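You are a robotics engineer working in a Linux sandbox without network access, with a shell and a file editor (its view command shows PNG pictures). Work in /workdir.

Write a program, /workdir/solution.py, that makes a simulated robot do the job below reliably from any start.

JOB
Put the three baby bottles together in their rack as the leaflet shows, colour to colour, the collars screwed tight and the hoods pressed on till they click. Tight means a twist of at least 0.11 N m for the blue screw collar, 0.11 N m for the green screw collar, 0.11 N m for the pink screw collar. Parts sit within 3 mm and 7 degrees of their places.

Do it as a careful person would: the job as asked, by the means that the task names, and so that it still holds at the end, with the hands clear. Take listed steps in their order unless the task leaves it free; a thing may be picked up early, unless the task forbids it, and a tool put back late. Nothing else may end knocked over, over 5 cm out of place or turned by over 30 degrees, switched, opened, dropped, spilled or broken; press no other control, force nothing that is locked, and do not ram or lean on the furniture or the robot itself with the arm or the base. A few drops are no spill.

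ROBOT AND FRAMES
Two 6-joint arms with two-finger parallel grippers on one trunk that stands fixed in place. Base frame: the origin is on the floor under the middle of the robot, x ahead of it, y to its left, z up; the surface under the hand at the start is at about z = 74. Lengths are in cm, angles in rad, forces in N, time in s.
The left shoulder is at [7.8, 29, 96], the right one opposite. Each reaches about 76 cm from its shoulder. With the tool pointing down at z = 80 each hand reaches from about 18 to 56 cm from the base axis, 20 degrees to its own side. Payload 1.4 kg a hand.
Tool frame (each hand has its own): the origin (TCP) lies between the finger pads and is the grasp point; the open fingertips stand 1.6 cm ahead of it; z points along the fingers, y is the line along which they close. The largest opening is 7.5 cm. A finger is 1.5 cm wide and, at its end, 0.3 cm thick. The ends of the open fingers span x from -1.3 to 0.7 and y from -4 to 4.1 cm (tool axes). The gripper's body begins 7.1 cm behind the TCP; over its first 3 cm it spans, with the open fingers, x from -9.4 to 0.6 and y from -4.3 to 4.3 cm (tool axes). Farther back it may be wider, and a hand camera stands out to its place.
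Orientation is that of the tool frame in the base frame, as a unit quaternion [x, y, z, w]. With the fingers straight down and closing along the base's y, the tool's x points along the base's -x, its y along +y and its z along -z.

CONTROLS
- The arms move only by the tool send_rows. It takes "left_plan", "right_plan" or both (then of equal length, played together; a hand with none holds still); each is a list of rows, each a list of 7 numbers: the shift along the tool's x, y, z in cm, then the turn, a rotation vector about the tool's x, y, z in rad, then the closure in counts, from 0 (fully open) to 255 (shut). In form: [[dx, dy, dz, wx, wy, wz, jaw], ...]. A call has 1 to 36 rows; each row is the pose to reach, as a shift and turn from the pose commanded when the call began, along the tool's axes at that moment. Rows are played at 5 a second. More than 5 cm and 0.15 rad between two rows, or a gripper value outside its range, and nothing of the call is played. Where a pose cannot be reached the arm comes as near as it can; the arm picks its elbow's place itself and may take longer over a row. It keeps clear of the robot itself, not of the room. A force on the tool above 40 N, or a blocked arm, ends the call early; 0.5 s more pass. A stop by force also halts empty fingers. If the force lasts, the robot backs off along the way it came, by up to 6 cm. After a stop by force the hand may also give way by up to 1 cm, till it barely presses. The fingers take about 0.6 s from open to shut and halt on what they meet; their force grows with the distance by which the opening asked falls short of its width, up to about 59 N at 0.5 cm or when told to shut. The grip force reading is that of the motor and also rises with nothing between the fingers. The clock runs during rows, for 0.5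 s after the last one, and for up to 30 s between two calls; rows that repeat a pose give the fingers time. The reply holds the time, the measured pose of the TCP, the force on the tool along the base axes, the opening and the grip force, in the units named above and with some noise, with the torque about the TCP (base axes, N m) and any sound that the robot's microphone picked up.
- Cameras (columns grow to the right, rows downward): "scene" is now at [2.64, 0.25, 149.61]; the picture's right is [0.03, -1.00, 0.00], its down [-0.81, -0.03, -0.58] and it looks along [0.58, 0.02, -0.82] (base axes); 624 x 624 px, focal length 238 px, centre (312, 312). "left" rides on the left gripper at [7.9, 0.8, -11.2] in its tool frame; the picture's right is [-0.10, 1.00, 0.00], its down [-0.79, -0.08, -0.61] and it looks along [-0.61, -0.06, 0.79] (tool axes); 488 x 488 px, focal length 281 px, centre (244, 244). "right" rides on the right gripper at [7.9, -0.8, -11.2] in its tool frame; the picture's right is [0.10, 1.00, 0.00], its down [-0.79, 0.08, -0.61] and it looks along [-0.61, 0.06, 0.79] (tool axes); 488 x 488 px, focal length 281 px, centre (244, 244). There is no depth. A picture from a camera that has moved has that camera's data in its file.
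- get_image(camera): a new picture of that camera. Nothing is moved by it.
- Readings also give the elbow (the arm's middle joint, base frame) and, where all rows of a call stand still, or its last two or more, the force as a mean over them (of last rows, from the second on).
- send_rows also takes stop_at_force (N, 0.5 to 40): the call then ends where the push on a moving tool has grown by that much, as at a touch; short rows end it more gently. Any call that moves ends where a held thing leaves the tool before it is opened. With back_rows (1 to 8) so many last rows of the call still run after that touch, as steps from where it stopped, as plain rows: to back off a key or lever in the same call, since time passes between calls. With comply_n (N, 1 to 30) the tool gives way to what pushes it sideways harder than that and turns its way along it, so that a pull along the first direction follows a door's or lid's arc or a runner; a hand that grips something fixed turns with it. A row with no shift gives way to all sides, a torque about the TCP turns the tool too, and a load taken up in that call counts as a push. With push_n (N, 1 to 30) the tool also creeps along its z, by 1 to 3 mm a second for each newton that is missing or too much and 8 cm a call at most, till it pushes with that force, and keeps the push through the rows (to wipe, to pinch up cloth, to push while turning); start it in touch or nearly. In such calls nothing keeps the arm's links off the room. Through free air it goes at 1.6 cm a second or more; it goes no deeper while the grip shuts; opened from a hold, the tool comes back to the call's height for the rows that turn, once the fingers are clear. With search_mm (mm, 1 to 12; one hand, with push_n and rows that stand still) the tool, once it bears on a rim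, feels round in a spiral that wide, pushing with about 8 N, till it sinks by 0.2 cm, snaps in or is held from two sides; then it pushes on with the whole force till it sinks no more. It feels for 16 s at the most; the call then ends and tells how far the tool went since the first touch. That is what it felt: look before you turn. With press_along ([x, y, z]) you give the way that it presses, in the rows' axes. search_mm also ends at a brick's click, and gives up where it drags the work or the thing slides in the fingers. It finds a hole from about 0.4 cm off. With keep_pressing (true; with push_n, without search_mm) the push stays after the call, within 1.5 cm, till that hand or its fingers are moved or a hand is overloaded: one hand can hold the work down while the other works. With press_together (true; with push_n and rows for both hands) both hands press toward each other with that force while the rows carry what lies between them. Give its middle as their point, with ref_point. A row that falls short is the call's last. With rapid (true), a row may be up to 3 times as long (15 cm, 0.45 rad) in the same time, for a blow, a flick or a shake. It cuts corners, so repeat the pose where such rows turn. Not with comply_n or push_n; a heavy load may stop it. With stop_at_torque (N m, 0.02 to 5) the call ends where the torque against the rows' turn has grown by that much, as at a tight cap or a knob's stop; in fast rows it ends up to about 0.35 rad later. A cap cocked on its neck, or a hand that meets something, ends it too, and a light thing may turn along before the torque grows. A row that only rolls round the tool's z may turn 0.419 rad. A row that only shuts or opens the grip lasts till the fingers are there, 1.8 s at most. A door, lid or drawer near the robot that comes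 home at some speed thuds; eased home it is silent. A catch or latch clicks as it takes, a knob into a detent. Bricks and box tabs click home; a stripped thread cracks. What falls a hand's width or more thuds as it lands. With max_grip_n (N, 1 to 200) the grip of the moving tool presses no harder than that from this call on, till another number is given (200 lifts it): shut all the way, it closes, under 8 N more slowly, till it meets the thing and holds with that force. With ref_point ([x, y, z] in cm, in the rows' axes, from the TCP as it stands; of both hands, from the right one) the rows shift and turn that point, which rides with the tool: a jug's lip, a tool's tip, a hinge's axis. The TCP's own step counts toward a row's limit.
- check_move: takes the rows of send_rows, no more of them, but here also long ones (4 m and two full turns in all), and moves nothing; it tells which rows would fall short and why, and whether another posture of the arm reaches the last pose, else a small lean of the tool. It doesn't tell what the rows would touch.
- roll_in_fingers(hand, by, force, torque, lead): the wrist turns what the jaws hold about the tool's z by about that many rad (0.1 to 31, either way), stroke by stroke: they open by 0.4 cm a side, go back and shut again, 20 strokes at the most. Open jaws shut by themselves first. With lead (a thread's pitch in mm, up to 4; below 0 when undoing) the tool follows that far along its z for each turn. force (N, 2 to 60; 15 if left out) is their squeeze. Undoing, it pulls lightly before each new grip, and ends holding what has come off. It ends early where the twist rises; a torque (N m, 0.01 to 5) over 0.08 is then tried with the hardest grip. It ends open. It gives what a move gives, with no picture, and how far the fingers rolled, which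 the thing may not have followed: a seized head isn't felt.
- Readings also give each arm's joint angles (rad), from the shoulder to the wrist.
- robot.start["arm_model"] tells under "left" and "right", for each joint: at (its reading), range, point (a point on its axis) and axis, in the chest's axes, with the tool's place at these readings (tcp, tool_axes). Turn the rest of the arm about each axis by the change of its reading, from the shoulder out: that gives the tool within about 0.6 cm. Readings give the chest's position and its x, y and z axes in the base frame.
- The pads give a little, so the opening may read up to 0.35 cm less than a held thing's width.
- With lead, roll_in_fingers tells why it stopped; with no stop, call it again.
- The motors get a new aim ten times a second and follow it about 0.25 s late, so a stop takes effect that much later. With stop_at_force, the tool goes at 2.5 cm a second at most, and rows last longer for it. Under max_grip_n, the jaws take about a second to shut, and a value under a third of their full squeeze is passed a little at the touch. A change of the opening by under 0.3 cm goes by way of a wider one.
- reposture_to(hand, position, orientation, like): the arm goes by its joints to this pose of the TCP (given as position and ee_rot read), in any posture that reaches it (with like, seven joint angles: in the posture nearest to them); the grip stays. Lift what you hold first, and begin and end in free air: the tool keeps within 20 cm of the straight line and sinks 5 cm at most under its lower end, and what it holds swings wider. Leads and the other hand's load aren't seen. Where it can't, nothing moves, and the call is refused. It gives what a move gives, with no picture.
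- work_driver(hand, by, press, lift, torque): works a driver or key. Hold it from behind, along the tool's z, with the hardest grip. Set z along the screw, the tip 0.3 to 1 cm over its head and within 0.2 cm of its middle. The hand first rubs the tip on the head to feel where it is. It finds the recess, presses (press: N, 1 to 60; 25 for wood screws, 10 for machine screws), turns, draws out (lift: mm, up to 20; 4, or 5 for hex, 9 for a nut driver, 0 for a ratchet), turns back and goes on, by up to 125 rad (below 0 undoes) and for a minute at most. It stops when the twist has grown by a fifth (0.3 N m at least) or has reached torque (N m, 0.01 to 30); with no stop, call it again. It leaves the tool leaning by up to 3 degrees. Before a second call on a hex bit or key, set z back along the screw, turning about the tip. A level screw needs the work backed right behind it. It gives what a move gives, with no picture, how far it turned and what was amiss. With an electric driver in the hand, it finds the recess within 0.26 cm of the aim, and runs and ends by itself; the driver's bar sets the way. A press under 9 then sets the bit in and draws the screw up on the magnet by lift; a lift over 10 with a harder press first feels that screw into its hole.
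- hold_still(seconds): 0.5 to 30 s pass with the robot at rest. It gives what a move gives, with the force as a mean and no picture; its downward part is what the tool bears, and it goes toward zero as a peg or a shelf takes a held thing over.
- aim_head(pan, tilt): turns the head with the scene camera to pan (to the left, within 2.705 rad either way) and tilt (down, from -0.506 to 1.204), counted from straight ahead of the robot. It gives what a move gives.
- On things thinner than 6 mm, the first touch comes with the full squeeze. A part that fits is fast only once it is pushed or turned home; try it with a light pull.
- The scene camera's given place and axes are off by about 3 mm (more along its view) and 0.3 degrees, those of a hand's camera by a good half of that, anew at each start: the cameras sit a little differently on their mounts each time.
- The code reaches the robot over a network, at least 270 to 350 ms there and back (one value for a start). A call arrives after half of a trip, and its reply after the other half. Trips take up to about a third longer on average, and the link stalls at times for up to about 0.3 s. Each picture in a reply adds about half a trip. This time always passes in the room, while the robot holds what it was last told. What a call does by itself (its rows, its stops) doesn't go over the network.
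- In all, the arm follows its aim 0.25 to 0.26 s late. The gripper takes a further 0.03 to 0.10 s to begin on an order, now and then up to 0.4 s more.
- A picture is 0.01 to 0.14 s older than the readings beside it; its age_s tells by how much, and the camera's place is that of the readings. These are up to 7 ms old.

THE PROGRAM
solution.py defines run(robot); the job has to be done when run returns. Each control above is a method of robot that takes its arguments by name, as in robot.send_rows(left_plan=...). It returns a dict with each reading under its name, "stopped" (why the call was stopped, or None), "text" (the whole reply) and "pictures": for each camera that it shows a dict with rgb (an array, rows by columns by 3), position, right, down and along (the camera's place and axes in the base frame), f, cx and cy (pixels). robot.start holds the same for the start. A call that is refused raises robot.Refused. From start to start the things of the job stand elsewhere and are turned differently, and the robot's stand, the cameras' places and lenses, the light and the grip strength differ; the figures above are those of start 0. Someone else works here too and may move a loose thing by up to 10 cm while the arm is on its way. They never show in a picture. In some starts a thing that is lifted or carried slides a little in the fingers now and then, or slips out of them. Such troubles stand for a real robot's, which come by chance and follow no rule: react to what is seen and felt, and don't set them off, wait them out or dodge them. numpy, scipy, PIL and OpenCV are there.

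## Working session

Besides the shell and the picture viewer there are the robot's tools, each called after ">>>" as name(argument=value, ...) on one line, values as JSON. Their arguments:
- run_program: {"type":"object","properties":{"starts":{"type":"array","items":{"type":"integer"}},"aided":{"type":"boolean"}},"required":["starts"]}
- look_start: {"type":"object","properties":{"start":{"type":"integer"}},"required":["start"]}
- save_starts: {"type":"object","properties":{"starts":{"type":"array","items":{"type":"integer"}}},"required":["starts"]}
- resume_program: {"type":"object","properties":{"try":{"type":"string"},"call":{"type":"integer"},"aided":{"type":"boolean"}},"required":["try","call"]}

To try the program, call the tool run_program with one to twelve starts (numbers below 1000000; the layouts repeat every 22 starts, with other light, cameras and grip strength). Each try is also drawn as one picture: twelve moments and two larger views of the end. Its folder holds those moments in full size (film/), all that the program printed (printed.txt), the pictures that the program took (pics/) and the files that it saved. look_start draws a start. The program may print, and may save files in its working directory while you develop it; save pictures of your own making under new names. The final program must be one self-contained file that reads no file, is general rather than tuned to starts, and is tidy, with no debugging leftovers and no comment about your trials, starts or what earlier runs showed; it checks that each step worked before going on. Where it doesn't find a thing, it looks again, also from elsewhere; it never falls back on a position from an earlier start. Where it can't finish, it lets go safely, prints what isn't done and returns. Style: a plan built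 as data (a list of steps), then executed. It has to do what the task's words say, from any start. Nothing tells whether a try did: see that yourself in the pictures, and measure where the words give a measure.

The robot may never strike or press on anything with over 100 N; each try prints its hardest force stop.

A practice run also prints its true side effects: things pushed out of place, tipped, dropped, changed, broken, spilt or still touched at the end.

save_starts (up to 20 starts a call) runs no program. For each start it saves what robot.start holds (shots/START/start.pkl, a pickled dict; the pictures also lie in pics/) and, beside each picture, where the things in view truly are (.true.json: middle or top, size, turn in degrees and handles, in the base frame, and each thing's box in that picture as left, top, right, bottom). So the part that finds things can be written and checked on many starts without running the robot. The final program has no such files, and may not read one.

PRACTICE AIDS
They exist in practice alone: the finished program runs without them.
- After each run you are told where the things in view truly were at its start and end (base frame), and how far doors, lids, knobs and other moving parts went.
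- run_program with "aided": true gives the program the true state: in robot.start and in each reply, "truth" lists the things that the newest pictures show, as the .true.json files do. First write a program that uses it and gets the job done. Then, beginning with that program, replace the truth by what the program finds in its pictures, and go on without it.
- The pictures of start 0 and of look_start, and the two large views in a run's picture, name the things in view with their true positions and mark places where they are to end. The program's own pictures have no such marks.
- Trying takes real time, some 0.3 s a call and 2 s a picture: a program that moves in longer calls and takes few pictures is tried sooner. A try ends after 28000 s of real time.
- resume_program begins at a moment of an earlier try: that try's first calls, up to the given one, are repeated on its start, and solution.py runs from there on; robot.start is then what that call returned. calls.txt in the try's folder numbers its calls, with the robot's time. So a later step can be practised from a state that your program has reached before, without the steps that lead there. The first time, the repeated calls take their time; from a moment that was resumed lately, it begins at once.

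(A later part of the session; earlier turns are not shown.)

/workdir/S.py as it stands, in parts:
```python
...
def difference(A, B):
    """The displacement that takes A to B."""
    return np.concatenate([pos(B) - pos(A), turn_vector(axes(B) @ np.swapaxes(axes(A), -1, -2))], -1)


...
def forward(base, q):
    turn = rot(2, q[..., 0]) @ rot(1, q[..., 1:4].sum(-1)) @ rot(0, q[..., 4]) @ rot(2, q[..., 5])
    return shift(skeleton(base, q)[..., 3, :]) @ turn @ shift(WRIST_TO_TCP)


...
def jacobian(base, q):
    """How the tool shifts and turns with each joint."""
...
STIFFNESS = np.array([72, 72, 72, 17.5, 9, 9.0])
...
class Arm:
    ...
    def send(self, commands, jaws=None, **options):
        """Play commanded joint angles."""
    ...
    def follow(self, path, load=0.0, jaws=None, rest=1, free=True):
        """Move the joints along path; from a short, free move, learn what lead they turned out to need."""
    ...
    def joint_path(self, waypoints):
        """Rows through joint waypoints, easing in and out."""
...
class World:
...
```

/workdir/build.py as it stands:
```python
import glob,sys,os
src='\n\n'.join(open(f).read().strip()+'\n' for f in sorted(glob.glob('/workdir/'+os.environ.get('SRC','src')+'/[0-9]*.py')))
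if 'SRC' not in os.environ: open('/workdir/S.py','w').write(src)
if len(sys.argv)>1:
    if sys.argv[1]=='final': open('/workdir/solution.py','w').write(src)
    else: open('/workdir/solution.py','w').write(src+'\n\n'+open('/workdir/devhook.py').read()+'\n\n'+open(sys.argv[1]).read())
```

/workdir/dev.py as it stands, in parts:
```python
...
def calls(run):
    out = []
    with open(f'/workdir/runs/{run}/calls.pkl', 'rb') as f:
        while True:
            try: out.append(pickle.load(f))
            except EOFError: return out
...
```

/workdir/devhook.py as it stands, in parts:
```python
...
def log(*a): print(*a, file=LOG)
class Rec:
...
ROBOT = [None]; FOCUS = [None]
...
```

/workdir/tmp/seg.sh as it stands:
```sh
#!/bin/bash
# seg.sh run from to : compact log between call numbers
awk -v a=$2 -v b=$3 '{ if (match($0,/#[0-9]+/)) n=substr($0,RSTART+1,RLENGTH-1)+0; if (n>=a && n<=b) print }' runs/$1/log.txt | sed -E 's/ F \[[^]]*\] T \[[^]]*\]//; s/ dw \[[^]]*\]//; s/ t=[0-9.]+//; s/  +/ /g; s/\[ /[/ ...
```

```bash
cd /workdir; grep -nE "^(STEP|TROUBLE|PICK|SET_|FOUND)|closed|ENTER|plan " runs/030_start33/log.txt | sed -E 's/  +/ /g' | cut -c1-170 | awk '/STEP seat insert/{f=1} f' | head -90
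```

```text
292:STEP seat insert blue #222 t=392.1 cpu=63
293:PICK insert [28.45 35.66 74.85] t0 left lean 18 w2.22 d0 final True fall 0.00 rest [45.91 -2.77 84.85] t0
302: #231 closed 1.64 37.8
306:SET_IN insert [28.09 35.28 78.72] t1 left lean 18 w1.74 d0 final True fall 0.00 rest [45.91 -2.77 84.85] t0
472: ENTER insert False
476:TROUBLE seat insert blue the insert does not go into its seat
478:STEP free_hands #358 t=567.5 cpu=75
479: #359 closed 1.64 38.0
482:SET_DOWN insert [46.33 -3.29 89.55] t3 left lean 15 w1.74 d0 final False fall 0.05 rest [34.41 9.59 74.8 ] t0
488:STEP seat insert blue #366 t=583.8 cpu=79
489:PICK insert [50.07 28.35 75.69] t0 left lean 24 w2.22 d0 final True fall 0.00 rest [45.89 -2.78 84.89] t0
496: #373 closed 2.16 41.2
499:SET_IN insert [50.39 28.24 79.95] t1 left lean 24 w2.26 d0 final True fall 0.00 rest [45.89 -2.78 84.89] t0
515: ENTER insert True
519:STEP seat insert green #391 t=619.1 cpu=82
520:PICK insert [57.13 13.51 75.65] t0 left lean 36 w2.22 d0 final True fall 0.15 rest [ 45.97 -11.98 84.89] t0
529: #400 closed 2.17 41.4
532:SET_IN insert [57.22 13.54 79.76] t2 left lean 36 w2.27 d0 final True fall 0.00 rest [ 45.97 -11.98 84.89] t0
557: ENTER insert True
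561:STEP seat insert pink #424 t=664.1 cpu=86
562:PICK insert [34.41 9.59 75.65] t0 right lean 6 w2.22 d0 final True fall 0.00 rest [ 46.08 -21.37 84.89] t0
572: #434 closed 2.15 41.6
576:SET_IN insert [34.14 9.07 79.75] t8 right lean -3 w2.25 d0 final True fall 0.00 rest [ 46.08 -21.37 84.89] t0
704: ENTER insert False
708:TROUBLE seat insert pink the insert does not go into its seat
710:STEP free_hands #519 t=788.6 cpu=96
711: #520 closed 2.15 41.9
714:SET_DOWN insert [ 46.24 -20.99 91.2 ] t1 right lean -4 w2.25 d0 final False fall 0.05 rest [34.4 0.58 74. ] t0
720:STEP seat insert pink #527 t=804.9 cpu=100
721:PICK insert [34.4 0.58 74.85] t0 right lean 6 w2.22 d0 final True fall 0.00 rest [ 46.06 -21.3 84.91] t0
729: #535 closed 1.65 38.3
733:SET_IN insert [34.48 0.29 78.87] t1 right lean 5 w1.75 d0 final True fall 0.00 rest [ 46.06 -21.3 84.91] t0
737:SET_IN insert [ 45.97 -21.74 89.17] t7 right lean -2 w1.75 d0 final True fall 0.00 rest [ 46.07 -21.31 84.91] t0
847: ENTER insert False
851:TROUBLE seat insert pink the insert does not go into its seat
853:STEP free_hands #612 t=912.6 cpu=109
854: #613 closed 1.65 38.1
857:SET_DOWN insert [ 46.27 -21.43 91.4 ] t1 right lean -2 w1.75 d0 final False fall 0.05 rest [34.42 0.57 74. ] t0
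863:STEP seat insert pink #620 t=929.4 cpu=113
864:PICK insert [34.42 0.57 74.85] t0 right lean 6 w2.22 d0 final True fall 0.00 rest [ 46.07 -21.31 84.91] t0
873: #629 closed 1.66 38.8
877:SET_IN insert [34.1 0.18 78.89] t1 right lean 5 w1.76 d0 final True fall 0.00 rest [ 46.07 -21.31 84.91] t0
984: ENTER insert False
988:SET_IN insert [ 45.86 -21.37 90.36] t6 right lean -3 w1.76 d0 final True fall 0.00 rest [ 46.07 -21.31 84.91] t0
1118: ENTER insert False
1122:TROUBLE seat insert pink the insert does not go into its seat
1124:STEP free_hands #791 t=1146.7 cpu=134
1125: #792 closed 1.66 39.3
1128:SET_DOWN insert [ 46.48 -21.47 91.55] t1 right lean -4 w1.76 d0 final False fall 0.05 rest [34.42 0.57 74. ] t0
1134:STEP seat insert pink #799 t=1164.8 cpu=137
1135:PICK insert [34.42 0.57 74.85] t0 right lean 6 w2.22 d0 final True fall 0.00 rest [ 46.07 -21.3 84.91] t0
1144: #808 closed 1.66 38.2
1149:SET_IN insert [34.28 -0.1 78.69] t6 right lean -0 w1.76 d0 final True fall 0.00 rest [ 46.07 -21.3 84.91] t0
1272: ENTER insert False
1275:TROUBLE seat insert pink the insert does not go into its seat
1277:STEP free_hands #900 t=1290.2 cpu=144
1278: #901 closed 1.68 38.6
1280:SET_DOWN insert [ 46.38 -21.11 91.43] t0 right lean -3 w1.78 d0 final False fall 0.05 rest [34.42 0.57 74. ] t0
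1285:STEP seat insert pink #908 t=1305.6 cpu=147
1286:PICK insert [34.42 0.57 74.85] t0 right lean 6 w2.22 d0 final True fall 0.00 rest [ 46.06 -21.3 84.91] t0
1295: #917 closed 1.67 38.6
1300:SET_IN insert [34.7 0.52 78.26] t9 right lean -3 w1.77 d0 final True fall 0.00 rest [ 46.06 -21.3 84.91] t0
1434: ENTER insert False
1438:TROUBLE seat insert pink the insert does not go into its seat
1440:STEP free_hands #1008 t=1430.5 cpu=157
1441: #1009 closed 1.67 38.2
1444:SET_DOWN insert [ 45.96 -21.76 90.98] t1 right lean -3 w1.77 d0 final False fall 0.05 rest [34.42 0.57 74. ] t0
1450:STEP seat insert pink #1016 t=1446.8 cpu=160
1451:PICK insert [34.42 0.57 74.85] t0 right lean 6 w2.22 d0 final True fall 0.00 rest [ 46.06 -21.29 84.91] t0
1458: #1023 closed 1.67 41.3
1462:SET_IN insert [34.45 0.26 78.97] t1 right lean 5 w1.77 d0 final True fall 0.00 rest [ 46.06 -21.29 84.91] t0
1590: ENTER insert False
1594:TROUBLE seat insert pink the insert does not go into its seat
1596:STEP free_hands #1111 t=1567.2 cpu=170
1597: #1112 closed 1.67 41.7
1600:SET_DOWN insert [ 46.37 -21.27 90.96] t2 right lean 3 w1.77 d0 final False fall 0.05 rest [ 49.42 -38.43 74.8 ] t0
1606:STEP seat teat blue #1119 t=1583.0 cpu=173
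1607:PICK teat [ 45.69 -59.29 76.36] t0 right lean 18 w3.14 d0 final True fall 0.00 rest [45.91 -2.77 84.8 ] t0
1615: #1127 closed 3.05 41.8
1618:SET_IN teat [ 45.51 -59.13 80.19] t1 right lean 18 w3.15 d0 final True fall 0.00 rest [45.91 -2.77 84.8 ] t0
1631: ENTER teat True
1635:STEP seat teat green #1142 t=1618.2 cpu=176
1636:PICK teat [ 45.35 -47.88 77.18] t0 right lean 6 w3.14 d0 final True fall 0.00 rest [ 45.89 -11.86 84.8 ] t0
1643: #1149 closed 2.98 41.4
1646:SET_IN teat [ 45.26 -47.89 81.2 ] t1 right lean 6 w3.08 d0 final True fall 0.00 rest [ 45.89 -11.86 84.8 ] t0
1668: ENTER teat True
1672:STEP seat collar blue #1170 t=1659.8 cpu=179
1673:PICK blue collar [ 35.64 -32.91 76.08] t0 right lean 18 w5.06 d0 final True fall 0.00 rest [45.84 -2.82 84.06] t0
1680: #1177 closed 5.0 41.5
1683:SET_IN blue collar [ 35.69 -32.87 80.08] t0 right lean 18 w5.10 d0 final True fall 0.00 rest [45.84 -2.82 84.06] t0
```

```bash
cd /workdir; bash tmp/seg.sh 030_start33 240 300 170 | head -80
```

```text
 #240 l 2r at [45.91 -2.79 88.64] miss [-0.04 0.01 -0.35] dq [0 6 2 -2 0 -3] w 1.64
 #241 l 2r at [45.91 -2.79 88.62] miss [0.03 -0.03 0.25] dq [0 -5 0 0 0 0] w 1.64
 dipped [-0.04 -0. 0.63]
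 #242 LOOK q=0.88 n=1105 l dp [-0. 0. -0.02] insert:[-0.01 0. 0.01]/0d s0.84n55 ERR [-0.62 0.63 -0.38] t1/179
 sits False insert [-0.02 0. 0.6] t0.9 0.45
 #243 l 2r at [46.12 -2.96 89.28] miss [0.1 -0.07 -0.42] dq [0 19 -19 7 0 0] w 1.64
 #244 l 2r at [46.13 -2.94 89.84] miss [0.06 -0.04 0.18] dq [0 -1 -4 1 0 3] w 1.64
 #245 l 2r at [46.09 -2.95 89.81] miss [0.02 -0.04 0.06] dq [0 -1 -1 -1 0 -6] w 1.64
 DIP [0.81 1.39 1.96] offset [0.21 -0.21 1.81]
 #246 l 2r at [46.03 -2.91 89.31] miss [0.02 -0.03 0.31] dq [0 -9 6 -4 1 -1] w 1.64
 #247 l 2r at [45.97 -2.85 88.58] miss [0.06 -0.03 0.32] dq [0 -9 5 -5 0 2] w 1.64
 #248 l 2r at [46. -2.9 88.57] miss [0.15 -0.16 1.01] dq [0 -18 -4 1 0 -2] w 1.64
 dipped [0.07 -0.12 0.57]
 #249 LOOK q=0.88 n=1106 l dp [0. 0.03 0.01] insert:[-0.01 0. 0.01]/0d s0.84n61 ERR [-0.62 0.53 -0.4] t1/179
 sits False insert [0.09 -0.09 0.58] t1.0 0.45
 #250 l 2r at [46.23 -3.05 89.72] miss [0.12 -0.07 0.02] dq [0 7 -13 4 0 2] w 1.64
 #251 l 2r at [45.74 -2.62 89.68] miss [-0.15 0.12 0.02] dq [0 -2 2 7 0 -1] w 1.64
 #252 l 2r at [45.81 -2.67 89.7] miss [-0.1 0.09 0.01] dq [0 -7 12 -4 0 1] w 1.64
 #253 l 2r at [46.52 -3.26 90.13] miss [0.62 -0.51 0.44] dq [0 17 -45 3 0 0] w 1.64
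 #254 l 2r at [45.97 -2.81 90.28] miss [0.08 -0.07 0.59] dq [0 -3 -17 12 0 0] w 1.64
 #255 l 2r at [46.13 -2.96 89.76] miss [0.21 -0.2 0.05] dq [0 7 -13 -2 1 0] w 1.64
 DIP [0.75 1.33 1.9] offset [0.24 -0.2 1.75]
 #256 l 2r at [46.02 -2.86 88.77] miss [-0.04 0.04 -0.24] dq [0 3 4 -2 0 0] w 1.64
 #257 l 2r at [46.15 -2.97 88.63] miss [0.18 -0.16 0.29] dq [0 -1 -9 -1 0 0] w 1.64
 #258 l 2r at [46.17 -2.99 88.64] miss [0.09 -0.07 0.62] dq [0 -12 -1 0 0 0] w 1.64
 dipped [0.24 -0.2 0.64]
 #259 LOOK q=0.90 n=1120 l dp [-0.02 0.02 -0.03] insert:[-0.01 -0. 0.]/0d s0.82n61 ERR [-0.58 0.55 -0.38] t1/178
 sits False insert [0.23 -0.18 0.6] t0.8 0.45
 #260 l 2r at [46.36 -3.12 90.42] miss [0.1 -0.05 0.72] dq [0 -11 -6 4 -1 0] w 1.64
 #261 l 2r at [45.93 -2.78 89.6] miss [0.04 -0.05 -0.01] dq [0 3 -6 2 1 0] w 1.64
 #262 l 2r at [45.74 -2.61 89.38] miss [-0.15 0.14 -0.31] dq [0 3 6 2 0 0] w 1.64
 #263 l 2r at [46.54 -3.27 90.94] miss [0.64 -0.53 1.3] dq [0 -5 -37 -1 0 0] w 1.64
 #264 l 2r at [45.77 -2.66 89.52] miss [-0.12 0.07 -0.27] dq [0 6 -1 6 1 0] w 1.64
 #265 l 2r at [46.6 -3.32 91.37] miss [0.7 -0.57 1.63] dq [0 -5 -49 6 -1 0] w 1.64
 second guess insert 0.68 -> kept
 #266 LOOK q=0.88 n=1142 l dp [-0.05 0.07 -0.1] insert:[-0.01 -0. 0.01]/0d s0.68n60 ERR [-0.47 0.58 -0.32] t3/179
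 #267 l 2r at [46.06 -2.92 89.91] miss [0.18 -0.2 0.18] dq [0 9 -23 7 1 -6] w 1.64
 #268 l 2r at [45.73 -2.62 89.78] miss [-0.18 0.13 0.08] dq [0 -5 5 6 0 -4] w 1.64
 #269 l 2r at [46.03 -2.83 90.09] miss [0.12 -0.08 0.38] dq [0 -11 8 -10 -1 2] w 1.64
 #270 l 2r at [45.45 -2.41 88.62] miss [-0.46 0.33 -1.09] dq [0 7 26 -2 1 -4] w 1.64
 #271 l 2r at [46.24 -3.03 90.53] miss [0.35 -0.29 0.82] dq [0 -3 -24 3 -1 -4] w 1.64
 second guess insert 0.64 -> kept
 #272 LOOK q=0.88 n=1150 l dp [0.06 -0.06 0.06] insert:[-0.01 -0. 0.01]/0d s0.64n59 ERR [-0.55 0.58 -0.4] t3/179
 DIP [1.58 2.15 2.73] offset [0.47 -0.38 2.58]
 #273 l 2r at [46.37 -3.17 88.65] miss [0.21 -0.2 -0.37] dq [0 21 -25 4 1 1] w 1.64
 #274 l 2r at [46.74 -3.46 89.89] miss [0.31 -0.25 0.76] dq [0 6 -40 16 -1 -1] w 1.64
 dipped [0.89 -0.74 1.87]
 second guess insert 0.73 -> kept
 #275 LOOK q=0.87 n=1152 l dp [-0.01 0.03 0.02] insert:[-0. -0. 0.01]/0d s0.73n60 ERR [-0.55 0.54 -0.39] t2/179
 sits False insert [0.86 -0.68 1.88] t2.3 0.45
 #276 l 2r at [46.72 -3.45 89.96] miss [0.01 -0.03 0.24] dq [0 -4 -1 1 1 0] w 1.64
 #277 l 2r at [45.65 -2.61 90.37] miss [-0.25 0.13 0.66] dq [-1 -23 17 2 -1 -4] w 1.64
 #278 l 2r at [46.19 -3.03 89.19] miss [0.28 -0.27 -0.54] dq [0 20 -16 -8 0 -4] w 1.64
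 #279 l 2r at [45.88 -2.74 89.92] miss [-0.03 0.02 0.22] dq [0 -4 -2 4 1 1] w 1.64
 #280 l 2r at [46.2 -2.99 89.79] miss [0.29 -0.23 0.06] dq [0 7 -15 -4 -1 1] w 1.64
 #281 l 2r at [46.04 -2.85 89.66] miss [0.13 -0.1 -0.05] dq [0 12 -20 8 0 0] w 1.64
 #282 LOOK q=0.89 n=1105 l dp [0.04 0. 0.03] insert:[-0.01 0. 0.01]/0d s0.89n61 ERR [-0.52 0.56 -0.41] t1/179
 #283 l 2r at [45.84 -2.7 90.] miss [-0.06 0.05 0.29] dq [0 -7 1 4 0 -1] w 1.64
 #284 l 2r at [45.77 -2.71 89.63] miss [-0.13 0.05 -0.1] dq [-1 -7 17 -8 0 -1] w 1.64
 #285 l 2r at [45.87 -2.78 89.68] miss [-0.03 -0.02 -0.12] dq [0 4 -3 2 1 -4] w 1.64
 DIP [0.65 1.22 1.8] offset [-0.04 -0. 1.65]
 #286 l 2r at [45.66 -2.57 88.63] miss [-0.15 0.16 -0.41] dq [0 -4 22 -10 0 4] w 1.64
 #287 l 2r at [45.7 -2.59 88.61] miss [0.14 -0.1 0.73] dq [0 -13 -4 1 -1 0] w 1.64
 dipped [-0.25 0.24 0.58]
 #288 LOOK q=0.87 n=1043 l dp [-0.01 0.03 -0.01] insert:[-0. 0. 0.01]/0d s0.87n52 ERR [-0.55 0.59 -0.42] t1/177
 sits False insert [-0.24 0.27 0.56] t1.1 0.45
 #289 l 2r at [45.7 -2.56 90.12] miss [-0.11 0.1 0.42] dq [0 -13 8 2 0 0] w 1.64
 #290 l 2r at [45.81 -2.68 89.72] miss [-0.12 0.08 -0.01] dq [0 -12 23 -11 0 -2] w 1.64
 #291 l 2r at [46.23 -2.98 89.42] miss [0.3 -0.24 -0.29] dq [0 15 -17 -5 0 1] w 1.64
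 #292 l 2r at [45.53 -2.4 90.04] miss [-0.4 0.34 0.36] dq [0 -27 35 -3 0 0] w 1.64
 #293 l 2r at [45.93 -2.76 89.16] miss [0.01 -0.03 -0.55] dq [0 6 10 -12 0 -1] w 1.64
 #294 l 2r at [45.8 -2.63 89.56] miss [-0.11 0.1 -0.13] dq [0 4 -2 7 0 1] w 1.64
 DIP [0.52 1.09 1.67] offset [-0.08 0.15 1.52]
 #295 l 2r at [45.63 -2.5 88.63] miss [-0.12 0.09 -0.41] dq [0 -1 18 -10 0 0] w 1.64
 #296 l 2r at [45.77 -2.66 88.59] miss [0.21 -0.23 0.6] dq [-1 0 -23 8 0 0] w 1.64
 #297 l 2r at [45.8 -2.69 88.61] miss [0.1 -0.08 0.59] dq [0 -11 -2 0 0 0] w 1.64
 dipped [-0.12 0.12 0.57]
 #298 LOOK q=0.87 n=1052 l dp [0.01 0.04 0.] insert:[-0. -0. 0.01]/0d s0.88n48 ERR [-0.61 0.58 -0.4] t1/178
 sits False insert [-0.1 0.16 0.57] t0.6 0.45
 #299 l 2r at [46.16 -2.89 89.77] miss [0.23 -0.14 0.02] dq [0 14 -27 9 -2 0] w 1.64
```

```bash
cd /workdir/tmp; cat > c1.py <<'EOF'
from dev import *
C=calls(sys.argv[1]); a,b=int(sys.argv[2]),int(sys.argv[3])
for c in C:
    if a<=c['n']<=b:
        r=lambda x:np.round(np.array(x)[1:4]*1e3).astype(int)
        print(c['n'],len(c['path']),'want',r(c['path'][-1]-c['q0']),'got',r(c['q']-c['q0']),'cmd-read',r(c['cmd']-c['reading']),'cmd-goal',r(c['cmd']-c['path'][-1]),'back',r(c['sag'][0]),'ahead',r(c['sag'][1]))
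EOF
python3 c1.py 030_start33 232 300 | head -70
```

```text
232 5 want [-171  -61  232] got [-185  -57  234] cmd-read [ -8 -23  13] cmd-goal [-22 -20  16] back [-5  1  2] ahead [-4 -4  1]
234 13 want [  977 -1902   894] got [  964 -1877   879] cmd-read [ 40 -46  29] cmd-goal [ 29 -22  15] back [ 3 -2  2] ahead [-4 -4 -1]
236 4 want [  8  63 -70] got [ 11  63 -71] cmd-read [ 24  10 -12] cmd-goal [ 29  10 -13] back [ 2 -1  1] ahead [-2 -3  0]
238 2 want [ 0 -6  0] got [-2 -1 -2] cmd-read [ -2 -26   3] cmd-goal [ -4 -22   1] back [ 2 -1  1] ahead [-5 -3  0]
239 2 want [0 0 0] got [ 0 -2  0] cmd-read [-4 -6  1] cmd-goal [-4 -8  1] back [ 2 -5  1] ahead [-5 -3  0]
240 2 want [14  0  0] got [20  2 -2] cmd-read [ 20 -10   3] cmd-goal [27 -8  1] back [ 2 -5  1] ahead [-5 -3  0]
241 2 want [6 0 0] got [1 0 0] cmd-read [30 -8  1] cmd-goal [27 -8  1] back [ 2 -5  1] ahead [-5 -3  0]
243 2 want [-22   0   0] got [ -3 -19   7] cmd-read [-50  11  -6] cmd-goal [-34  -8   1] back [ 2 -5  1] ahead [-5 -3  0]
244 2 want [-11   7   0] got [-13   2   1] cmd-read [-43  14   0] cmd-goal [-46  10   1] back [-10  -5   1] ahead [-5 -3  0]
245 2 want [0 3 0] got [-1  2 -1] cmd-read [-9 12  2] cmd-goal [-10  12   1] back [-10  -5   1] ahead [-5 -1  0]
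246 2 want [16  0  0] got [ 7  6 -4] cmd-read [ 34 -13   5] cmd-goal [27 -7  1] back [-10  -5   1] ahead [-5 -1  0]
247 2 want [21  0  0] got [12  5 -5] cmd-read [ 34 -12   6] cmd-goal [27 -7  1] back [-10  -5   1] ahead [-5 -1  0]
248 2 want [21  0  0] got [ 3 -4  1] cmd-read [43 -3  0] cmd-goal [27 -7  1] back [-10  -5   1] ahead [-5 -1  0]
250 2 want [-23   0   0] got [-16 -13   4] cmd-read [-50   5  -3] cmd-goal [-46  -7   1] back [-10  -5   1] ahead [-5 -1  0]
251 2 want [ 0  0 19] got [-2  2 25] cmd-read [-8 -9  8] cmd-goal [-11  -7  15] back [-12  -5   1] ahead [-5 -1  0]
252 2 want [  6 -11   0] got [-1  1 -4] cmd-read [ 32 -38   3] cmd-goal [ 27 -26  -1] back [-12  -5   1] ahead [-5 -1 -5]
253 2 want [ 4 -7  0] got [ 21 -52   3] cmd-read [16  7 -4] cmd-goal [ 33 -38  -1] back [-12 -17   1] ahead [ 2 -1 -5]
254 2 want [-15  42   0] got [-18  25  12] cmd-read [-43  29 -13] cmd-goal [-48  12  -1] back [-12 -14   1] ahead [-1 -1 -5]
255 2 want [12  0  0] got [ 18 -13  -2] cmd-read [22  4  0] cmd-goal [ 30 -10  -1] back [-11 -14   1] ahead [-1  3 -5]
256 2 want [15  0  0] got [18  4 -2] cmd-read [ 24 -13   1] cmd-goal [ 28 -10  -1] back [-11 -14   1] ahead [-3  3 -5]
257 2 want [9 0 0] got [ 8 -9 -1] cmd-read [27  0  0] cmd-goal [ 28 -10  -1] back [-11 -14   1] ahead [-3  3 -5]
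258 2 want [12  0  0] got [ 0 -1  0] cmd-read [38 -8 -1] cmd-goal [ 28 -10  -1] back [-11 -14   1] ahead [-3  3 -5]
260 2 want [-22   0   0] got [-33  -6   4] cmd-read [-34  -3  -5] cmd-goal [-47 -10  -1] back [-11 -14   1] ahead [-3  3 -5]
261 2 want [ 0 29  0] got [ 3 23  2] cmd-read [-11  21  -3] cmd-goal [-8 16 -1] back [ -7 -14   1] ahead [-3  3 -5]
262 2 want [-4  4  0] got [-1 10  2] cmd-read [-44  11  -3] cmd-goal [-44  17  -1] back [ -7 -14   1] ahead [-3  5 -5]
263 2 want [ 0 -9  0] got [ -5 -47  -1] cmd-read [-4  3  0] cmd-goal [ -9 -35  -1] back [-10 -14   1] ahead [-3  3 -5]
264 2 want [ 0 41  0] got [ 6 39  6] cmd-read [-15  17  -7] cmd-goal [-9 16 -1] back [-10 -10   1] ahead [-3  3 -5]
265 2 want [ 0 -8  0] got [ -5 -56   6] cmd-read [-4 17 -7] cmd-goal [ -9 -31  -1] back [-10 -10   1] ahead [-3  3 -5]
267 2 want [ 8 40  0] got [17 16  7] cmd-read [18 39 -8] cmd-goal [28 16 -1] back [-10  -7   1] ahead [-3  3 -5]
268 2 want [-2 11  0] got [-7 17  6] cmd-read [-40  14  -7] cmd-goal [-47  20  -1] back [-10  -7   1] ahead [-6  7 -5]
269 2 want [  9 -13   0] got [ -3  -6 -10] cmd-read [ 35 -34   8] cmd-goal [ 25 -28  -1] back [-9 -7  1] ahead [-6  5 -5]
270 2 want [4 6 0] got [12 32 -2] cmd-read [27 -8  1] cmd-goal [36 18 -1] back [-9 -9  1] ahead [ 5  5 -5]
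271 2 want [-10 -22   0] got [-13 -47   3] cmd-read [-40  -5  -4] cmd-goal [-45 -30  -1] back [-9 -9  1] ahead [ 3  2 -5]
273 2 want [32  0  0] got [ 53 -25   4] cmd-read [13 18 -5] cmd-goal [35 -6 -1] back [-8 -5  1] ahead [ 3  2 -5]
274 2 want [-10   0   0] got [ -3 -40  16] cmd-read [-48  33 -16] cmd-goal [-45  -6  -1] back [-8 -5  1] ahead [ 3  2 -5]
276 2 want [4 0 0] got [ 0 -1  1] cmd-read [36 -4 -2] cmd-goal [35 -6 -1] back [-8 -5  1] ahead [ 3  2 -5]
277 2 want [-29  61   0] got [-52  78   2] cmd-read [-20  -3  -3] cmd-goal [-45  14  -1] back [-8 -5  1] ahead [ 7  2 -5]
278 2 want [ 25 -21   0] got [ 45 -37  -8] cmd-read [ 17 -10   6] cmd-goal [ 38 -26  -1] back [-4 -5  1] ahead [ 7 -2 -5]
279 2 want [-25  26   0] got [-28  24   4] cmd-read [-35  12  -5] cmd-goal [-41  11  -1] back [-4 -2  1] ahead [ 3 -2 -5]
280 2 want [ 6 -4  0] got [ 13 -19  -4] cmd-read [26 -7  3] cmd-goal [ 35 -23  -1] back [-3 -2  1] ahead [ 3 -1 -5]
281 2 want [-10  21   0] got [2 1 8] cmd-read [-49  31  -8] cmd-goal [-40  11  -1] back [-3  2  1] ahead [ 1 -1 -5]
283 2 want [-7 12  0] got [-14  13   4] cmd-read [-42  21  -5] cmd-goal [-52  23  -1] back [-15   2   1] ahead [ 1 11 -5]
284 2 want [ 9 -6  0] got [ 2 11 -8] cmd-read [ 37 -36   6] cmd-goal [ 32 -19  -1] back [-13   2   1] ahead [ 1 10 -5]
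285 2 want [ 0 -6  0] got [ 4 -9  2] cmd-read [ -8 -19  -3] cmd-goal [ -5 -23  -1] back [-13  -2   1] ahead [ 8 10 -5]
286 2 want [13  0  0] got [  9  22 -10] cmd-read [ 41 -21   9] cmd-goal [40  1 -1] back [-13  -1   1] ahead [ 8 10 -5]
287 2 want [15  0  0] got [ 3 -4  1] cmd-read [50  5 -2] cmd-goal [40  1 -1] back [-13  -1   1] ahead [ 8 10 -5]
289 2 want [-23   0   0] got [-36   8   2] cmd-read [-34  -7  -3] cmd-goal [-50   1  -1] back [-13  -1   1] ahead [ 8 10 -5]
290 2 want [ 19 -20   0] got [  7   3 -11] cmd-read [ 49 -44   9] cmd-goal [ 40 -22  -1] back [-9 -1  1] ahead [ 8 10 -5]
291 2 want [ 4 -8  0] got [ 20 -24  -5] cmd-read [ 26 -17   4] cmd-goal [ 43 -34  -1] back [ -9 -13   1] ahead [12 10 -5]
292 2 want [-19  24   0] got [-46  59  -3] cmd-read [-18 -12   2] cmd-goal [-46  23  -1] back [-9 -9  1] ahead [ 8 10 -5]
293 2 want [ 24 -31   0] got [ 30 -20 -12] cmd-read [ 32 -40  10] cmd-goal [ 39 -30  -1] back [-6 -9  1] ahead [ 8  7 -5]
294 2 want [-14   6   0] got [-10   3   7] cmd-read [-43  21  -8] cmd-goal [-42  19  -1] back [ -6 -12   1] ahead [ 6  7 -5]
295 2 want [10  0  0] got [  9  18 -10] cmd-read [ 37 -24   9] cmd-goal [38 -7 -1] back [ -7 -12   1] ahead [ 6  7 -5]
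296 2 want [13  0  0] got [ 13 -23   8] cmd-read [36 16 -9] cmd-goal [38 -7 -1] back [ -7 -12   1] ahead [ 6  7 -5]
297 2 want [11  0  0] got [ 1 -2  0] cmd-read [46 -5 -1] cmd-goal [38 -7 -1] back [ -7 -12   1] ahead [ 6  7 -5]
299 2 want [-23   0   0] got [ -9 -27   9] cmd-read [-54  20 -10] cmd-goal [-43  -7  -1] back [ -7 -12   1] ahead [ 6  7 -5]
300 2 want [-5 11  0] got [-22  41  -2] cmd-read [-28 -10   1] cmd-goal [-47  20  -1] back [-10 -12   1] ahead [ 6  7 -5]
```

```bash
cd /workdir/tmp; cat > c2.py <<'EOF'
from dev import *
rows=[]
for run in sorted(glob.glob('/workdir/runs/030_*')):
    C=calls(os.path.basename(run))
    for c in C:
        if np.any(c['load']): continue
        d=c['q']-c['q0']; w=c['path'][-1]-c['q0']
        if abs(w).max()<0.1:
            rows.append((int(run[-2:]),c['n'],c['q'][2],len(c['path']),*(1e3*(c['cmd']-c['reading'])[1:4]),*(1e3*d[1:4]),*(1e3*w[1:4])))
R=np.array(rows)
for lo,hi in ((0,.6),(.6,.7),(.7,.8),(.8,.9),(.9,1.1),(1.1,1.3),(1.3,1.6),(1.6,3)):
    m=(R[:,2]>=lo)&(R[:,2]<hi)
    up=m&(R[:,8]>4);dn=m&(R[:,8]<-4)
    print(lo,hi,m.sum(),'elbow up',up.sum(),R[up,5].mean().round(1),R[up,5].std().round(1),'down',dn.sum(),R[dn,5].mean().round(1),R[dn,5].std().round(1),'miss sd',(R[m,7:10]-R[m,10:13]).std(0))
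print(R[(R[:,0]==33)&(R[:,1]>232)&(R[:,1]<300),2].mean())
EOF
python3 c2.py 2>&1 | grep -v Warn | head -20
```

```text
  print(lo,hi,m.sum(),'elbow up',up.sum(),R[up,5].mean().round(1),R[up,5].std().round(1),'down',dn.sum(),R[dn,5].mean().round(1),R[dn,5].std().round(1),'miss sd',(R[m,7:10]-R[m,10:13]).std(0))
  ret = ret.dtype.type(ret / rcount)
  ret = _var(a, axis=axis, dtype=dtype, out=out, ddof=ddof,
  arrmean = um.true_divide(arrmean, div, out=arrmean,
  ret = ret.dtype.type(ret / rcount)
  ret = um.true_divide(
0 0.6 0 elbow up 0 nan nan down 0 nan nan miss sd [nan nan nan]
0.6 0.7 40 elbow up 11 6.7 24.5 down 22 3.5 16.3 miss sd [10.95 21.08  9.23]
0.7 0.8 103 elbow up 36 1.5 17.7 down 40 -9.8 16.1 miss sd [10.09 15.35  6.57]
0.8 0.9 49 elbow up 6 8.7 5.0 down 25 -11.1 13.5 miss sd [ 4.52 10.07  5.04]
0.9 1.1 566 elbow up 100 8.0 11.1 down 153 -11.1 14.0 miss sd [7.53 6.09 4.61]
1.1 1.3 978 elbow up 158 10.9 8.9 down 186 -11.0 12.2 miss sd [7.04 5.47 3.25]
1.3 1.6 225 elbow up 44 11.6 7.4 down 42 -18.5 6.1 miss sd [3.99 4.42 3.82]
1.6 3 265 elbow up 44 11.1 5.3 down 32 -18.3 3.4 miss sd [5.92 2.84 4.33]
0.7438995608634072
```

```bash
cd /workdir/tmp; cat > c3.py <<'EOF'
from dev import *
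C=calls(sys.argv[1]); a,b=int(sys.argv[2]),int(sys.argv[3])
for c in C:
    if a<=c['n']<=b:
        r=lambda x:np.round(np.array(x)[1:4]*1e3).astype(int)
        base=np.array([6,30 if c['arm']=='left' else -30,96.])
        J=jacobian(base,c['reading']); tau=-(c['F']@J[:3]/100+c['T']@J[3:])
        e=c['cmd']-c['reading']
        dp=difference(forward(base,c['cmd']),forward(base,c['reading']+tau/STIFFNESS))
        print(c['n'],'q2',round(c['q'][2],2),'want',r(c['path'][-1]-c['q0']),'got',r(c['q']-c['q0']),'cmd-read',r(e),'tau/K',r(tau/STIFFNESS),'diff',r(tau/STIFFNESS-e),'pose',dp[:3],np.degrees(dp[3:]))
EOF
python3 c3.py 030_start33 243 300 | head -60
```

```text
243 q2 0.78 want [-22   0   0] got [ -3 -19   7] cmd-read [-50  11  -6] tau/K [-5 10 66] diff [46 -1 72] pose [-1.25  1.54 -2.57] [4.63 4.86 0.24]
244 q2 0.78 want [-11   7   0] got [-13   2   1] cmd-read [-43  14   0] tau/K [ 13  32 135] diff [ 55  18 135] pose [-3.34  2.19 -3.6 ] [ 7.09  9.63 -0.16]
245 q2 0.79 want [0 3 0] got [-1  2 -1] cmd-read [-9 12  2] tau/K [ 23  34 118] diff [ 32  22 116] pose [-2.71  2.25 -2.46] [ 6.22  7.49 -0.31]
246 q2 0.79 want [16  0  0] got [ 7  6 -4] cmd-read [ 34 -13   5] tau/K [22 16 25] diff [-12  30  20] pose [-1.21  0.23 -0.3 ] [ 0.54  2.36 -0.44]
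247 q2 0.8 want [21  0  0] got [12  5 -5] cmd-read [ 34 -12   6] tau/K [ -11  -37 -162] diff [ -45  -24 -168] pose [ 3.41 -3.33  4.24] [ -9.19 -10.06  -0.31]
248 q2 0.79 want [21  0  0] got [ 3 -4  1] cmd-read [43 -3  0] tau/K [ 28  12 -16] diff [-14  15 -16] pose [-0.04 -0.3   0.36] [-0.75 -0.53 -0.18]
250 q2 0.78 want [-23   0   0] got [-16 -13   4] cmd-read [-50   5  -3] tau/K [-27 -14   3] diff [ 23 -19   6] pose [ 0.06 -0.18 -0.62] [ 0.26  0.5  -0.04]
251 q2 0.78 want [ 0  0 19] got [-2  2 25] cmd-read [-8 -9  8] tau/K [-26 -23 -52] diff [-18 -14 -60] pose [ 1.28 -1.27  1.68] [-3.52 -3.93  0.12]
252 q2 0.78 want [  6 -11   0] got [-1  1 -4] cmd-read [ 32 -38   3] tau/K [ -15  -30 -121] diff [ -47    7 -123] pose [ 2.2  -2.01  3.  ] [-6.15 -7.   -0.2 ]
253 q2 0.73 want [ 4 -7  0] got [ 21 -52   3] cmd-read [16  7 -4] tau/K [ -1 -11 -58] diff [-17 -18 -54] pose [ 1.51 -0.92  1.75] [-2.96 -4.18  0.08]
254 q2 0.76 want [-15  42   0] got [-18  25  12] cmd-read [-43  29 -13] tau/K [ 26  53 217] diff [ 68  25 230] pose [-5.11  4.05 -4.19] [11.83 14.19 -0.39]
255 q2 0.74 want [12  0  0] got [ 18 -13  -2] cmd-read [22  4  0] tau/K [  1 -13 -72] diff [-21 -17 -72] pose [ 2.17 -0.83  1.97] [-3.34 -5.42  0.72]
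256 q2 0.75 want [15  0  0] got [18  4 -2] cmd-read [ 24 -13   1] tau/K [ -22  -39 -149] diff [ -46  -26 -150] pose [ 3.53 -2.51  4.22] [-7.93 -9.95  0.5 ]
257 q2 0.74 want [9 0 0] got [ 8 -9 -1] cmd-read [27  0  0] tau/K [ -15  -42 -187] diff [ -42  -42 -187] pose [ 4.01 -3.77  4.81] [-10.42 -11.52  -0.08]
258 q2 0.74 want [12  0  0] got [ 0 -1  0] cmd-read [38 -8 -1] tau/K [  6 -11 -77] diff [-32  -3 -76] pose [ 1.84 -1.11  2.11] [-3.78 -5.11  0.6 ]
260 q2 0.73 want [-22   0   0] got [-33  -6   4] cmd-read [-34  -3  -5] tau/K [-7  6 52] diff [27  9 57] pose [-1.42  0.88 -1.92] [ 3.17  4.31 -0.4 ]
261 q2 0.75 want [ 0 29  0] got [ 3 23  2] cmd-read [-11  21  -3] tau/K [ 17  29 112] diff [ 28   8 114] pose [-2.62  1.78 -1.85] [ 5.2   6.9  -0.32]
262 q2 0.76 want [-4  4  0] got [-1 10  2] cmd-read [-44  11  -3] tau/K [-20 -14 -18] diff [ 24 -25 -14] pose [ 0.63 -0.43 -0.41] [-0.45 -0.77 -0.19]
263 q2 0.72 want [ 0 -9  0] got [ -5 -47  -1] cmd-read [-4  3  0] tau/K [-24 -30 -97] diff [-20 -33 -97] pose [ 2.08 -2.07  2.76] [-5.82 -6.26 -0.18]
264 q2 0.76 want [ 0 41  0] got [ 6 39  6] cmd-read [-15  17  -7] tau/K [ 16  28 108] diff [ 31  12 114] pose [-2.39  2.2  -2.09] [5.76 6.92 0.16]
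265 q2 0.7 want [ 0 -8  0] got [ -5 -56   6] cmd-read [-4 17 -7] tau/K [  0  -5 -26] diff [  4 -22 -19] pose [ 0.87 -0.32  0.58] [-1.04 -1.92  0.47]
267 q2 0.72 want [ 8 40  0] got [17 16  7] cmd-read [18 39 -8] tau/K [18 11 11] diff [  0 -28  19] pose [-0.28 -0.53  0.71] [-1.04  0.29 -0.62]
268 q2 0.73 want [-2 11  0] got [-7 17  6] cmd-read [-40  14  -7] tau/K [ 20  49 210] diff [ 59  35 217] pose [-5.12  3.82 -3.96] [11.06 13.99  0.03]
269 q2 0.73 want [  9 -13   0] got [ -3  -6 -10] cmd-read [ 35 -34   8] tau/K [ -36  -58 -218] diff [ -71  -23 -226] pose [ 4.4  -3.83  6.39] [-12.04 -13.8    0.33]
270 q2 0.76 want [4 6 0] got [12 32 -2] cmd-read [27 -8  1] tau/K [  -9  -27 -119] diff [ -36  -18 -120] pose [ 2.66 -2.25  3.04] [-6.59 -7.51  0.15]
271 q2 0.71 want [-10 -22   0] got [-13 -47   3] cmd-read [-40  -5  -4] tau/K [-17  -4  30] diff [23  2 34] pose [-1.28 -0.09 -1.38] [ 1.24  3.32 -0.45]
273 q2 0.69 want [32  0  0] got [ 53 -25   4] cmd-read [13 18 -5] tau/K [ -11  -29 -131] diff [ -23  -47 -126] pose [ 2.78 -3.05  3.43] [-8.01 -7.95 -0.38]
274 q2 0.65 want [-10   0   0] got [ -3 -40  16] cmd-read [-48  33 -16] tau/K [-21 -13 -15] diff [ 28 -47   2] pose [ 0.45 -0.61 -0.03] [-0.78 -0.62  0.07]
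276 q2 0.65 want [4 0 0] got [ 0 -1  1] cmd-read [36 -4 -2] tau/K [16  8  0] diff [-20  13   2] pose [0.1  0.39 0.67] [ 0.05 -0.44  0.6 ]
277 q2 0.72 want [-29  61   0] got [-52  78   2] cmd-read [-20  -3  -3] tau/K [ 24  46 186] diff [ 44  49 190] pose [-4.31  4.06 -3.64] [11.02 11.9   0.26]
278 q2 0.69 want [ 25 -21   0] got [ 45 -37  -8] cmd-read [ 17 -10   6] tau/K [ -34  -49 -178] diff [ -51  -39 -184] pose [ 3.78 -3.67  5.26] [-10.71 -11.5    0.52]
279 q2 0.71 want [-25  26   0] got [-28  24   4] cmd-read [-35  12  -5] tau/K [ 26  48 194] diff [ 61  36 199] pose [-4.47  3.98 -4.08] [11.11 12.8   0.33]
280 q2 0.69 want [ 6 -4  0] got [ 13 -19  -4] cmd-read [26 -7  3] tau/K [ -16  -35 -153] diff [ -42  -28 -156] pose [ 3.59 -2.59  4.11] [ -8.   -10.19   0.37]
281 q2 0.69 want [-10  21   0] got [2 1 8] cmd-read [-49  31  -8] tau/K [ 30  54 216] diff [ 79  23 225] pose [-4.72  4.41 -4.5 ] [12.42 13.95  0.27]
283 q2 0.71 want [-7 12  0] got [-14  13   4] cmd-read [-42  21  -5] tau/K [ 25  53 224] diff [ 67  31 229] pose [-4.77  4.63 -4.14] [12.64 13.87 -0.44]
284 q2 0.72 want [ 9 -6  0] got [ 2 11 -8] cmd-read [ 37 -36   6] tau/K [ -24  -46 -185] diff [ -62  -10 -191] pose [ 3.29 -3.77  4.93] [-10.74 -10.68  -0.03]
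285 q2 0.71 want [ 0 -6  0] got [ 4 -9  2] cmd-read [ -8 -19  -3] tau/K [-24 -20 -46] diff [-15  -1 -43] pose [ 0.64 -0.93  1.06] [-2.66 -2.16  0.28]
286 q2 0.73 want [13  0  0] got [  9  22 -10] cmd-read [ 41 -21   9] tau/K [   1  -26 -143] diff [ -40   -4 -152] pose [ 2.7  -2.98  3.01] [-8.07 -7.9  -0.47]
287 q2 0.73 want [15  0  0] got [ 3 -4  1] cmd-read [50  5 -2] tau/K [25 13  1] diff [-25   9   3] pose [-0.11 -0.06  0.98] [-0.64 -0.43  0.05]
289 q2 0.74 want [-23   0   0] got [-36   8   2] cmd-read [-34  -7  -3] tau/K [-23 -13  -5] diff [12 -5 -2] pose [ 0.01 -0.16 -0.42] [-0.1   0.43  0.25]
290 q2 0.74 want [ 19 -20   0] got [  7   3 -11] cmd-read [ 49 -44   9] tau/K [  -6  -22 -107] diff [ -55   22 -116] pose [ 2.07 -1.62  2.82] [-5.44 -6.59  0.24]
291 q2 0.71 want [ 4 -8  0] got [ 20 -24  -5] cmd-read [ 26 -17   4] tau/K [ -34  -56 -213] diff [ -60  -39 -216] pose [ 4.7  -3.7   6.18] [-11.45 -13.99   0.6 ]
292 q2 0.77 want [-19  24   0] got [-46  59  -3] cmd-read [-18 -12   2] tau/K [ 29  53 202] diff [ 47  65 200] pose [-5.18  4.11 -4.11] [11.24 13.96 -0.07]
293 q2 0.75 want [ 24 -31   0] got [ 30 -20 -12] cmd-read [ 32 -40  10] tau/K [ -20  -41 -163] diff [ -52   -1 -174] pose [ 3.31 -2.83  3.96] [-8.43 -9.88 -0.15]
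294 q2 0.76 want [-14   6   0] got [-10   3   7] cmd-read [-43  21  -8] tau/K [ 25  50 202] diff [ 68  29 210] pose [-4.83  3.87 -4.24] [11.22 13.59 -0.09]
295 q2 0.77 want [10  0  0] got [  9  18 -10] cmd-read [ 37 -24   9] tau/K [ -26  -50 -195] diff [ -63  -25 -204] pose [ 4.71 -3.18  5.47] [-10.11 -13.37   0.87]
296 q2 0.75 want [13  0  0] got [ 13 -23   8] cmd-read [36 16 -9] tau/K [ 16  -5 -73] diff [-19 -21 -63] pose [ 1.91 -1.09  1.84] [-3.34 -4.96  0.39]
297 q2 0.75 want [11  0  0] got [ 1 -2  0] cmd-read [46 -5 -1] tau/K [ 21  -6 -94] diff [-25  -1 -93] pose [ 1.91 -1.57  1.71] [-4.46 -5.19  0.2 ]
299 q2 0.72 want [-23   0   0] got [ -9 -27   9] cmd-read [-54  20 -10] tau/K [-3 13 84] diff [51 -6 94] pose [-2.02  1.29 -2.72] [ 4.85  6.32 -0.24]
300 q2 0.76 want [-5 11  0] got [-22  41  -2] cmd-read [-28 -10   1] tau/K [ 1 19 98] diff [29 29 97] pose [-2.67  1.65 -2.51] [ 5.09  7.28 -0.46]
```

```bash
cd /workdir; cat > tmp/e_ik.py <<'EOF'
def run(robot):
    rob = ROBOT[0] = Rec(robot); w = World(rob); arm = w.arms[0]
    r = lambda x: np.round(np.array(x)[1:4] * 1e3).astype(int)
    for q2 in (0.72, 1.1):
        q = np.array([0, 0.75 - (q2 - 0.72) / 2 - (q2 > 1) * 0.1, q2, 1.2, 0, 0])
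        arm.follow(arm.joint_path([q])); base = arm.command.copy()
        for name, d in (('sh', [80, 0, 0]), ('el', [0, 60, 0]), ('null', [-30, 60, -30])):
            for rows in (2, 6):
                for sgn in (1, -1, 1, -1):
                    goal = base + sgn * np.r_[0, d, 0, 0] / 2e3
                    arm.send(arm.command + np.outer(np.arange(1, rows + 1) / rows, goal - arm.command)); out = [r(arm.command - arm.reading)]
                    for k in range(3):
                        arm.send([arm.command]); out.append(r(arm.command - arm.reading))
                    log(q2, name, rows, sgn, *out)
EOF
python3 build.py tmp/e_ik.py
```

```text
(no output)
```

>>> run_program(starts=[33], aided=true)

```text
start 33: the program ran to its end; ended at 236 s after 194 calls; force stops 0; side effects: none; picture: runs/033_start33/film.png
truly, at the start (base frame, cm): blue baby bottle middle [67.0, 19.2, 76.5], turned -93.0 degrees; vent tube middle [58.9, 34.5, 75.3], turned -88.0 degrees; vent insert middle [50.6, 27.8, 75.7], turned 120.0 degrees; bottle teat middle [36.5, -44.1, 77.1], turned -137.0 degrees; green baby bottle middle [58.1, -3.4, 78.9], turned -114.0 degrees; vent tube middle [32.4, -11.1, 75.3], turned 105.0 degrees; vent insert middle [28.9, 35.1, 74.9], turned 169.0 degrees; bottle teat middle [45.8, -59.3, 76.3], turned -92.0 degrees; pink baby bottle middle [50.8, 10.5, 79.7], turned 100.0 degrees; vent tube middle [33.8, 22.2, 76.1], turned -126.0 degrees; bottle teat middle [45.6, -48.0, 77.1], turned 104.0 degrees; blue screw collar middle [35.9, -33.1, 76.1], turned -1.0 degrees; blue teat hood middle [34.7, -19.7, 76.4], turned -169.0 degrees; green screw collar middle [54.8, -63.5, 75.3], turned 33.0 degrees; green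 teat hood middle [37.2, -58.6, 76.4], turned 106.0 degrees; pink screw collar middle [59.6, -45.6, 75.9], turned 56.0 degrees
truly, at the end (base frame, cm): blue baby bottle middle [67.0, 19.2, 76.5], turned -93.0 degrees; vent tube middle [58.9, 34.5, 75.3], turned -88.0 degrees; vent insert middle [50.6, 27.8, 75.7], turned 120.0 degrees; bottle teat middle [36.5, -44.1, 77.1], turned -137.0 degrees; green baby bottle middle [58.1, -3.4, 78.9], turned -114.0 degrees; vent tube middle [32.4, -11.1, 75.3], turned 105.0 degrees; vent insert middle [28.9, 35.1, 74.9], turned 169.0 degrees; bottle teat middle [45.8, -59.3, 76.3], turned -92.0 degrees; pink baby bottle middle [50.8, 10.5, 79.7], turned 100.0 degrees; vent tube middle [33.8, 22.2, 76.1], turned -126.0 degrees; bottle teat middle [45.6, -48.0, 77.1], turned 104.0 degrees; blue screw collar middle [35.9, -33.1, 76.1], turned -1.0 degrees; blue teat hood middle [34.7, -19.7, 76.4], turned -169.0 degrees; green screw collar middle [54.8, -63.5, 75.3], turned 33.0 degrees; green teat hood middle [37.2, -58.6, 76.4], turned 106.0 degrees; pink screw collar middle [59.6, -45.6, 75.9], turned 56.0 degrees
```

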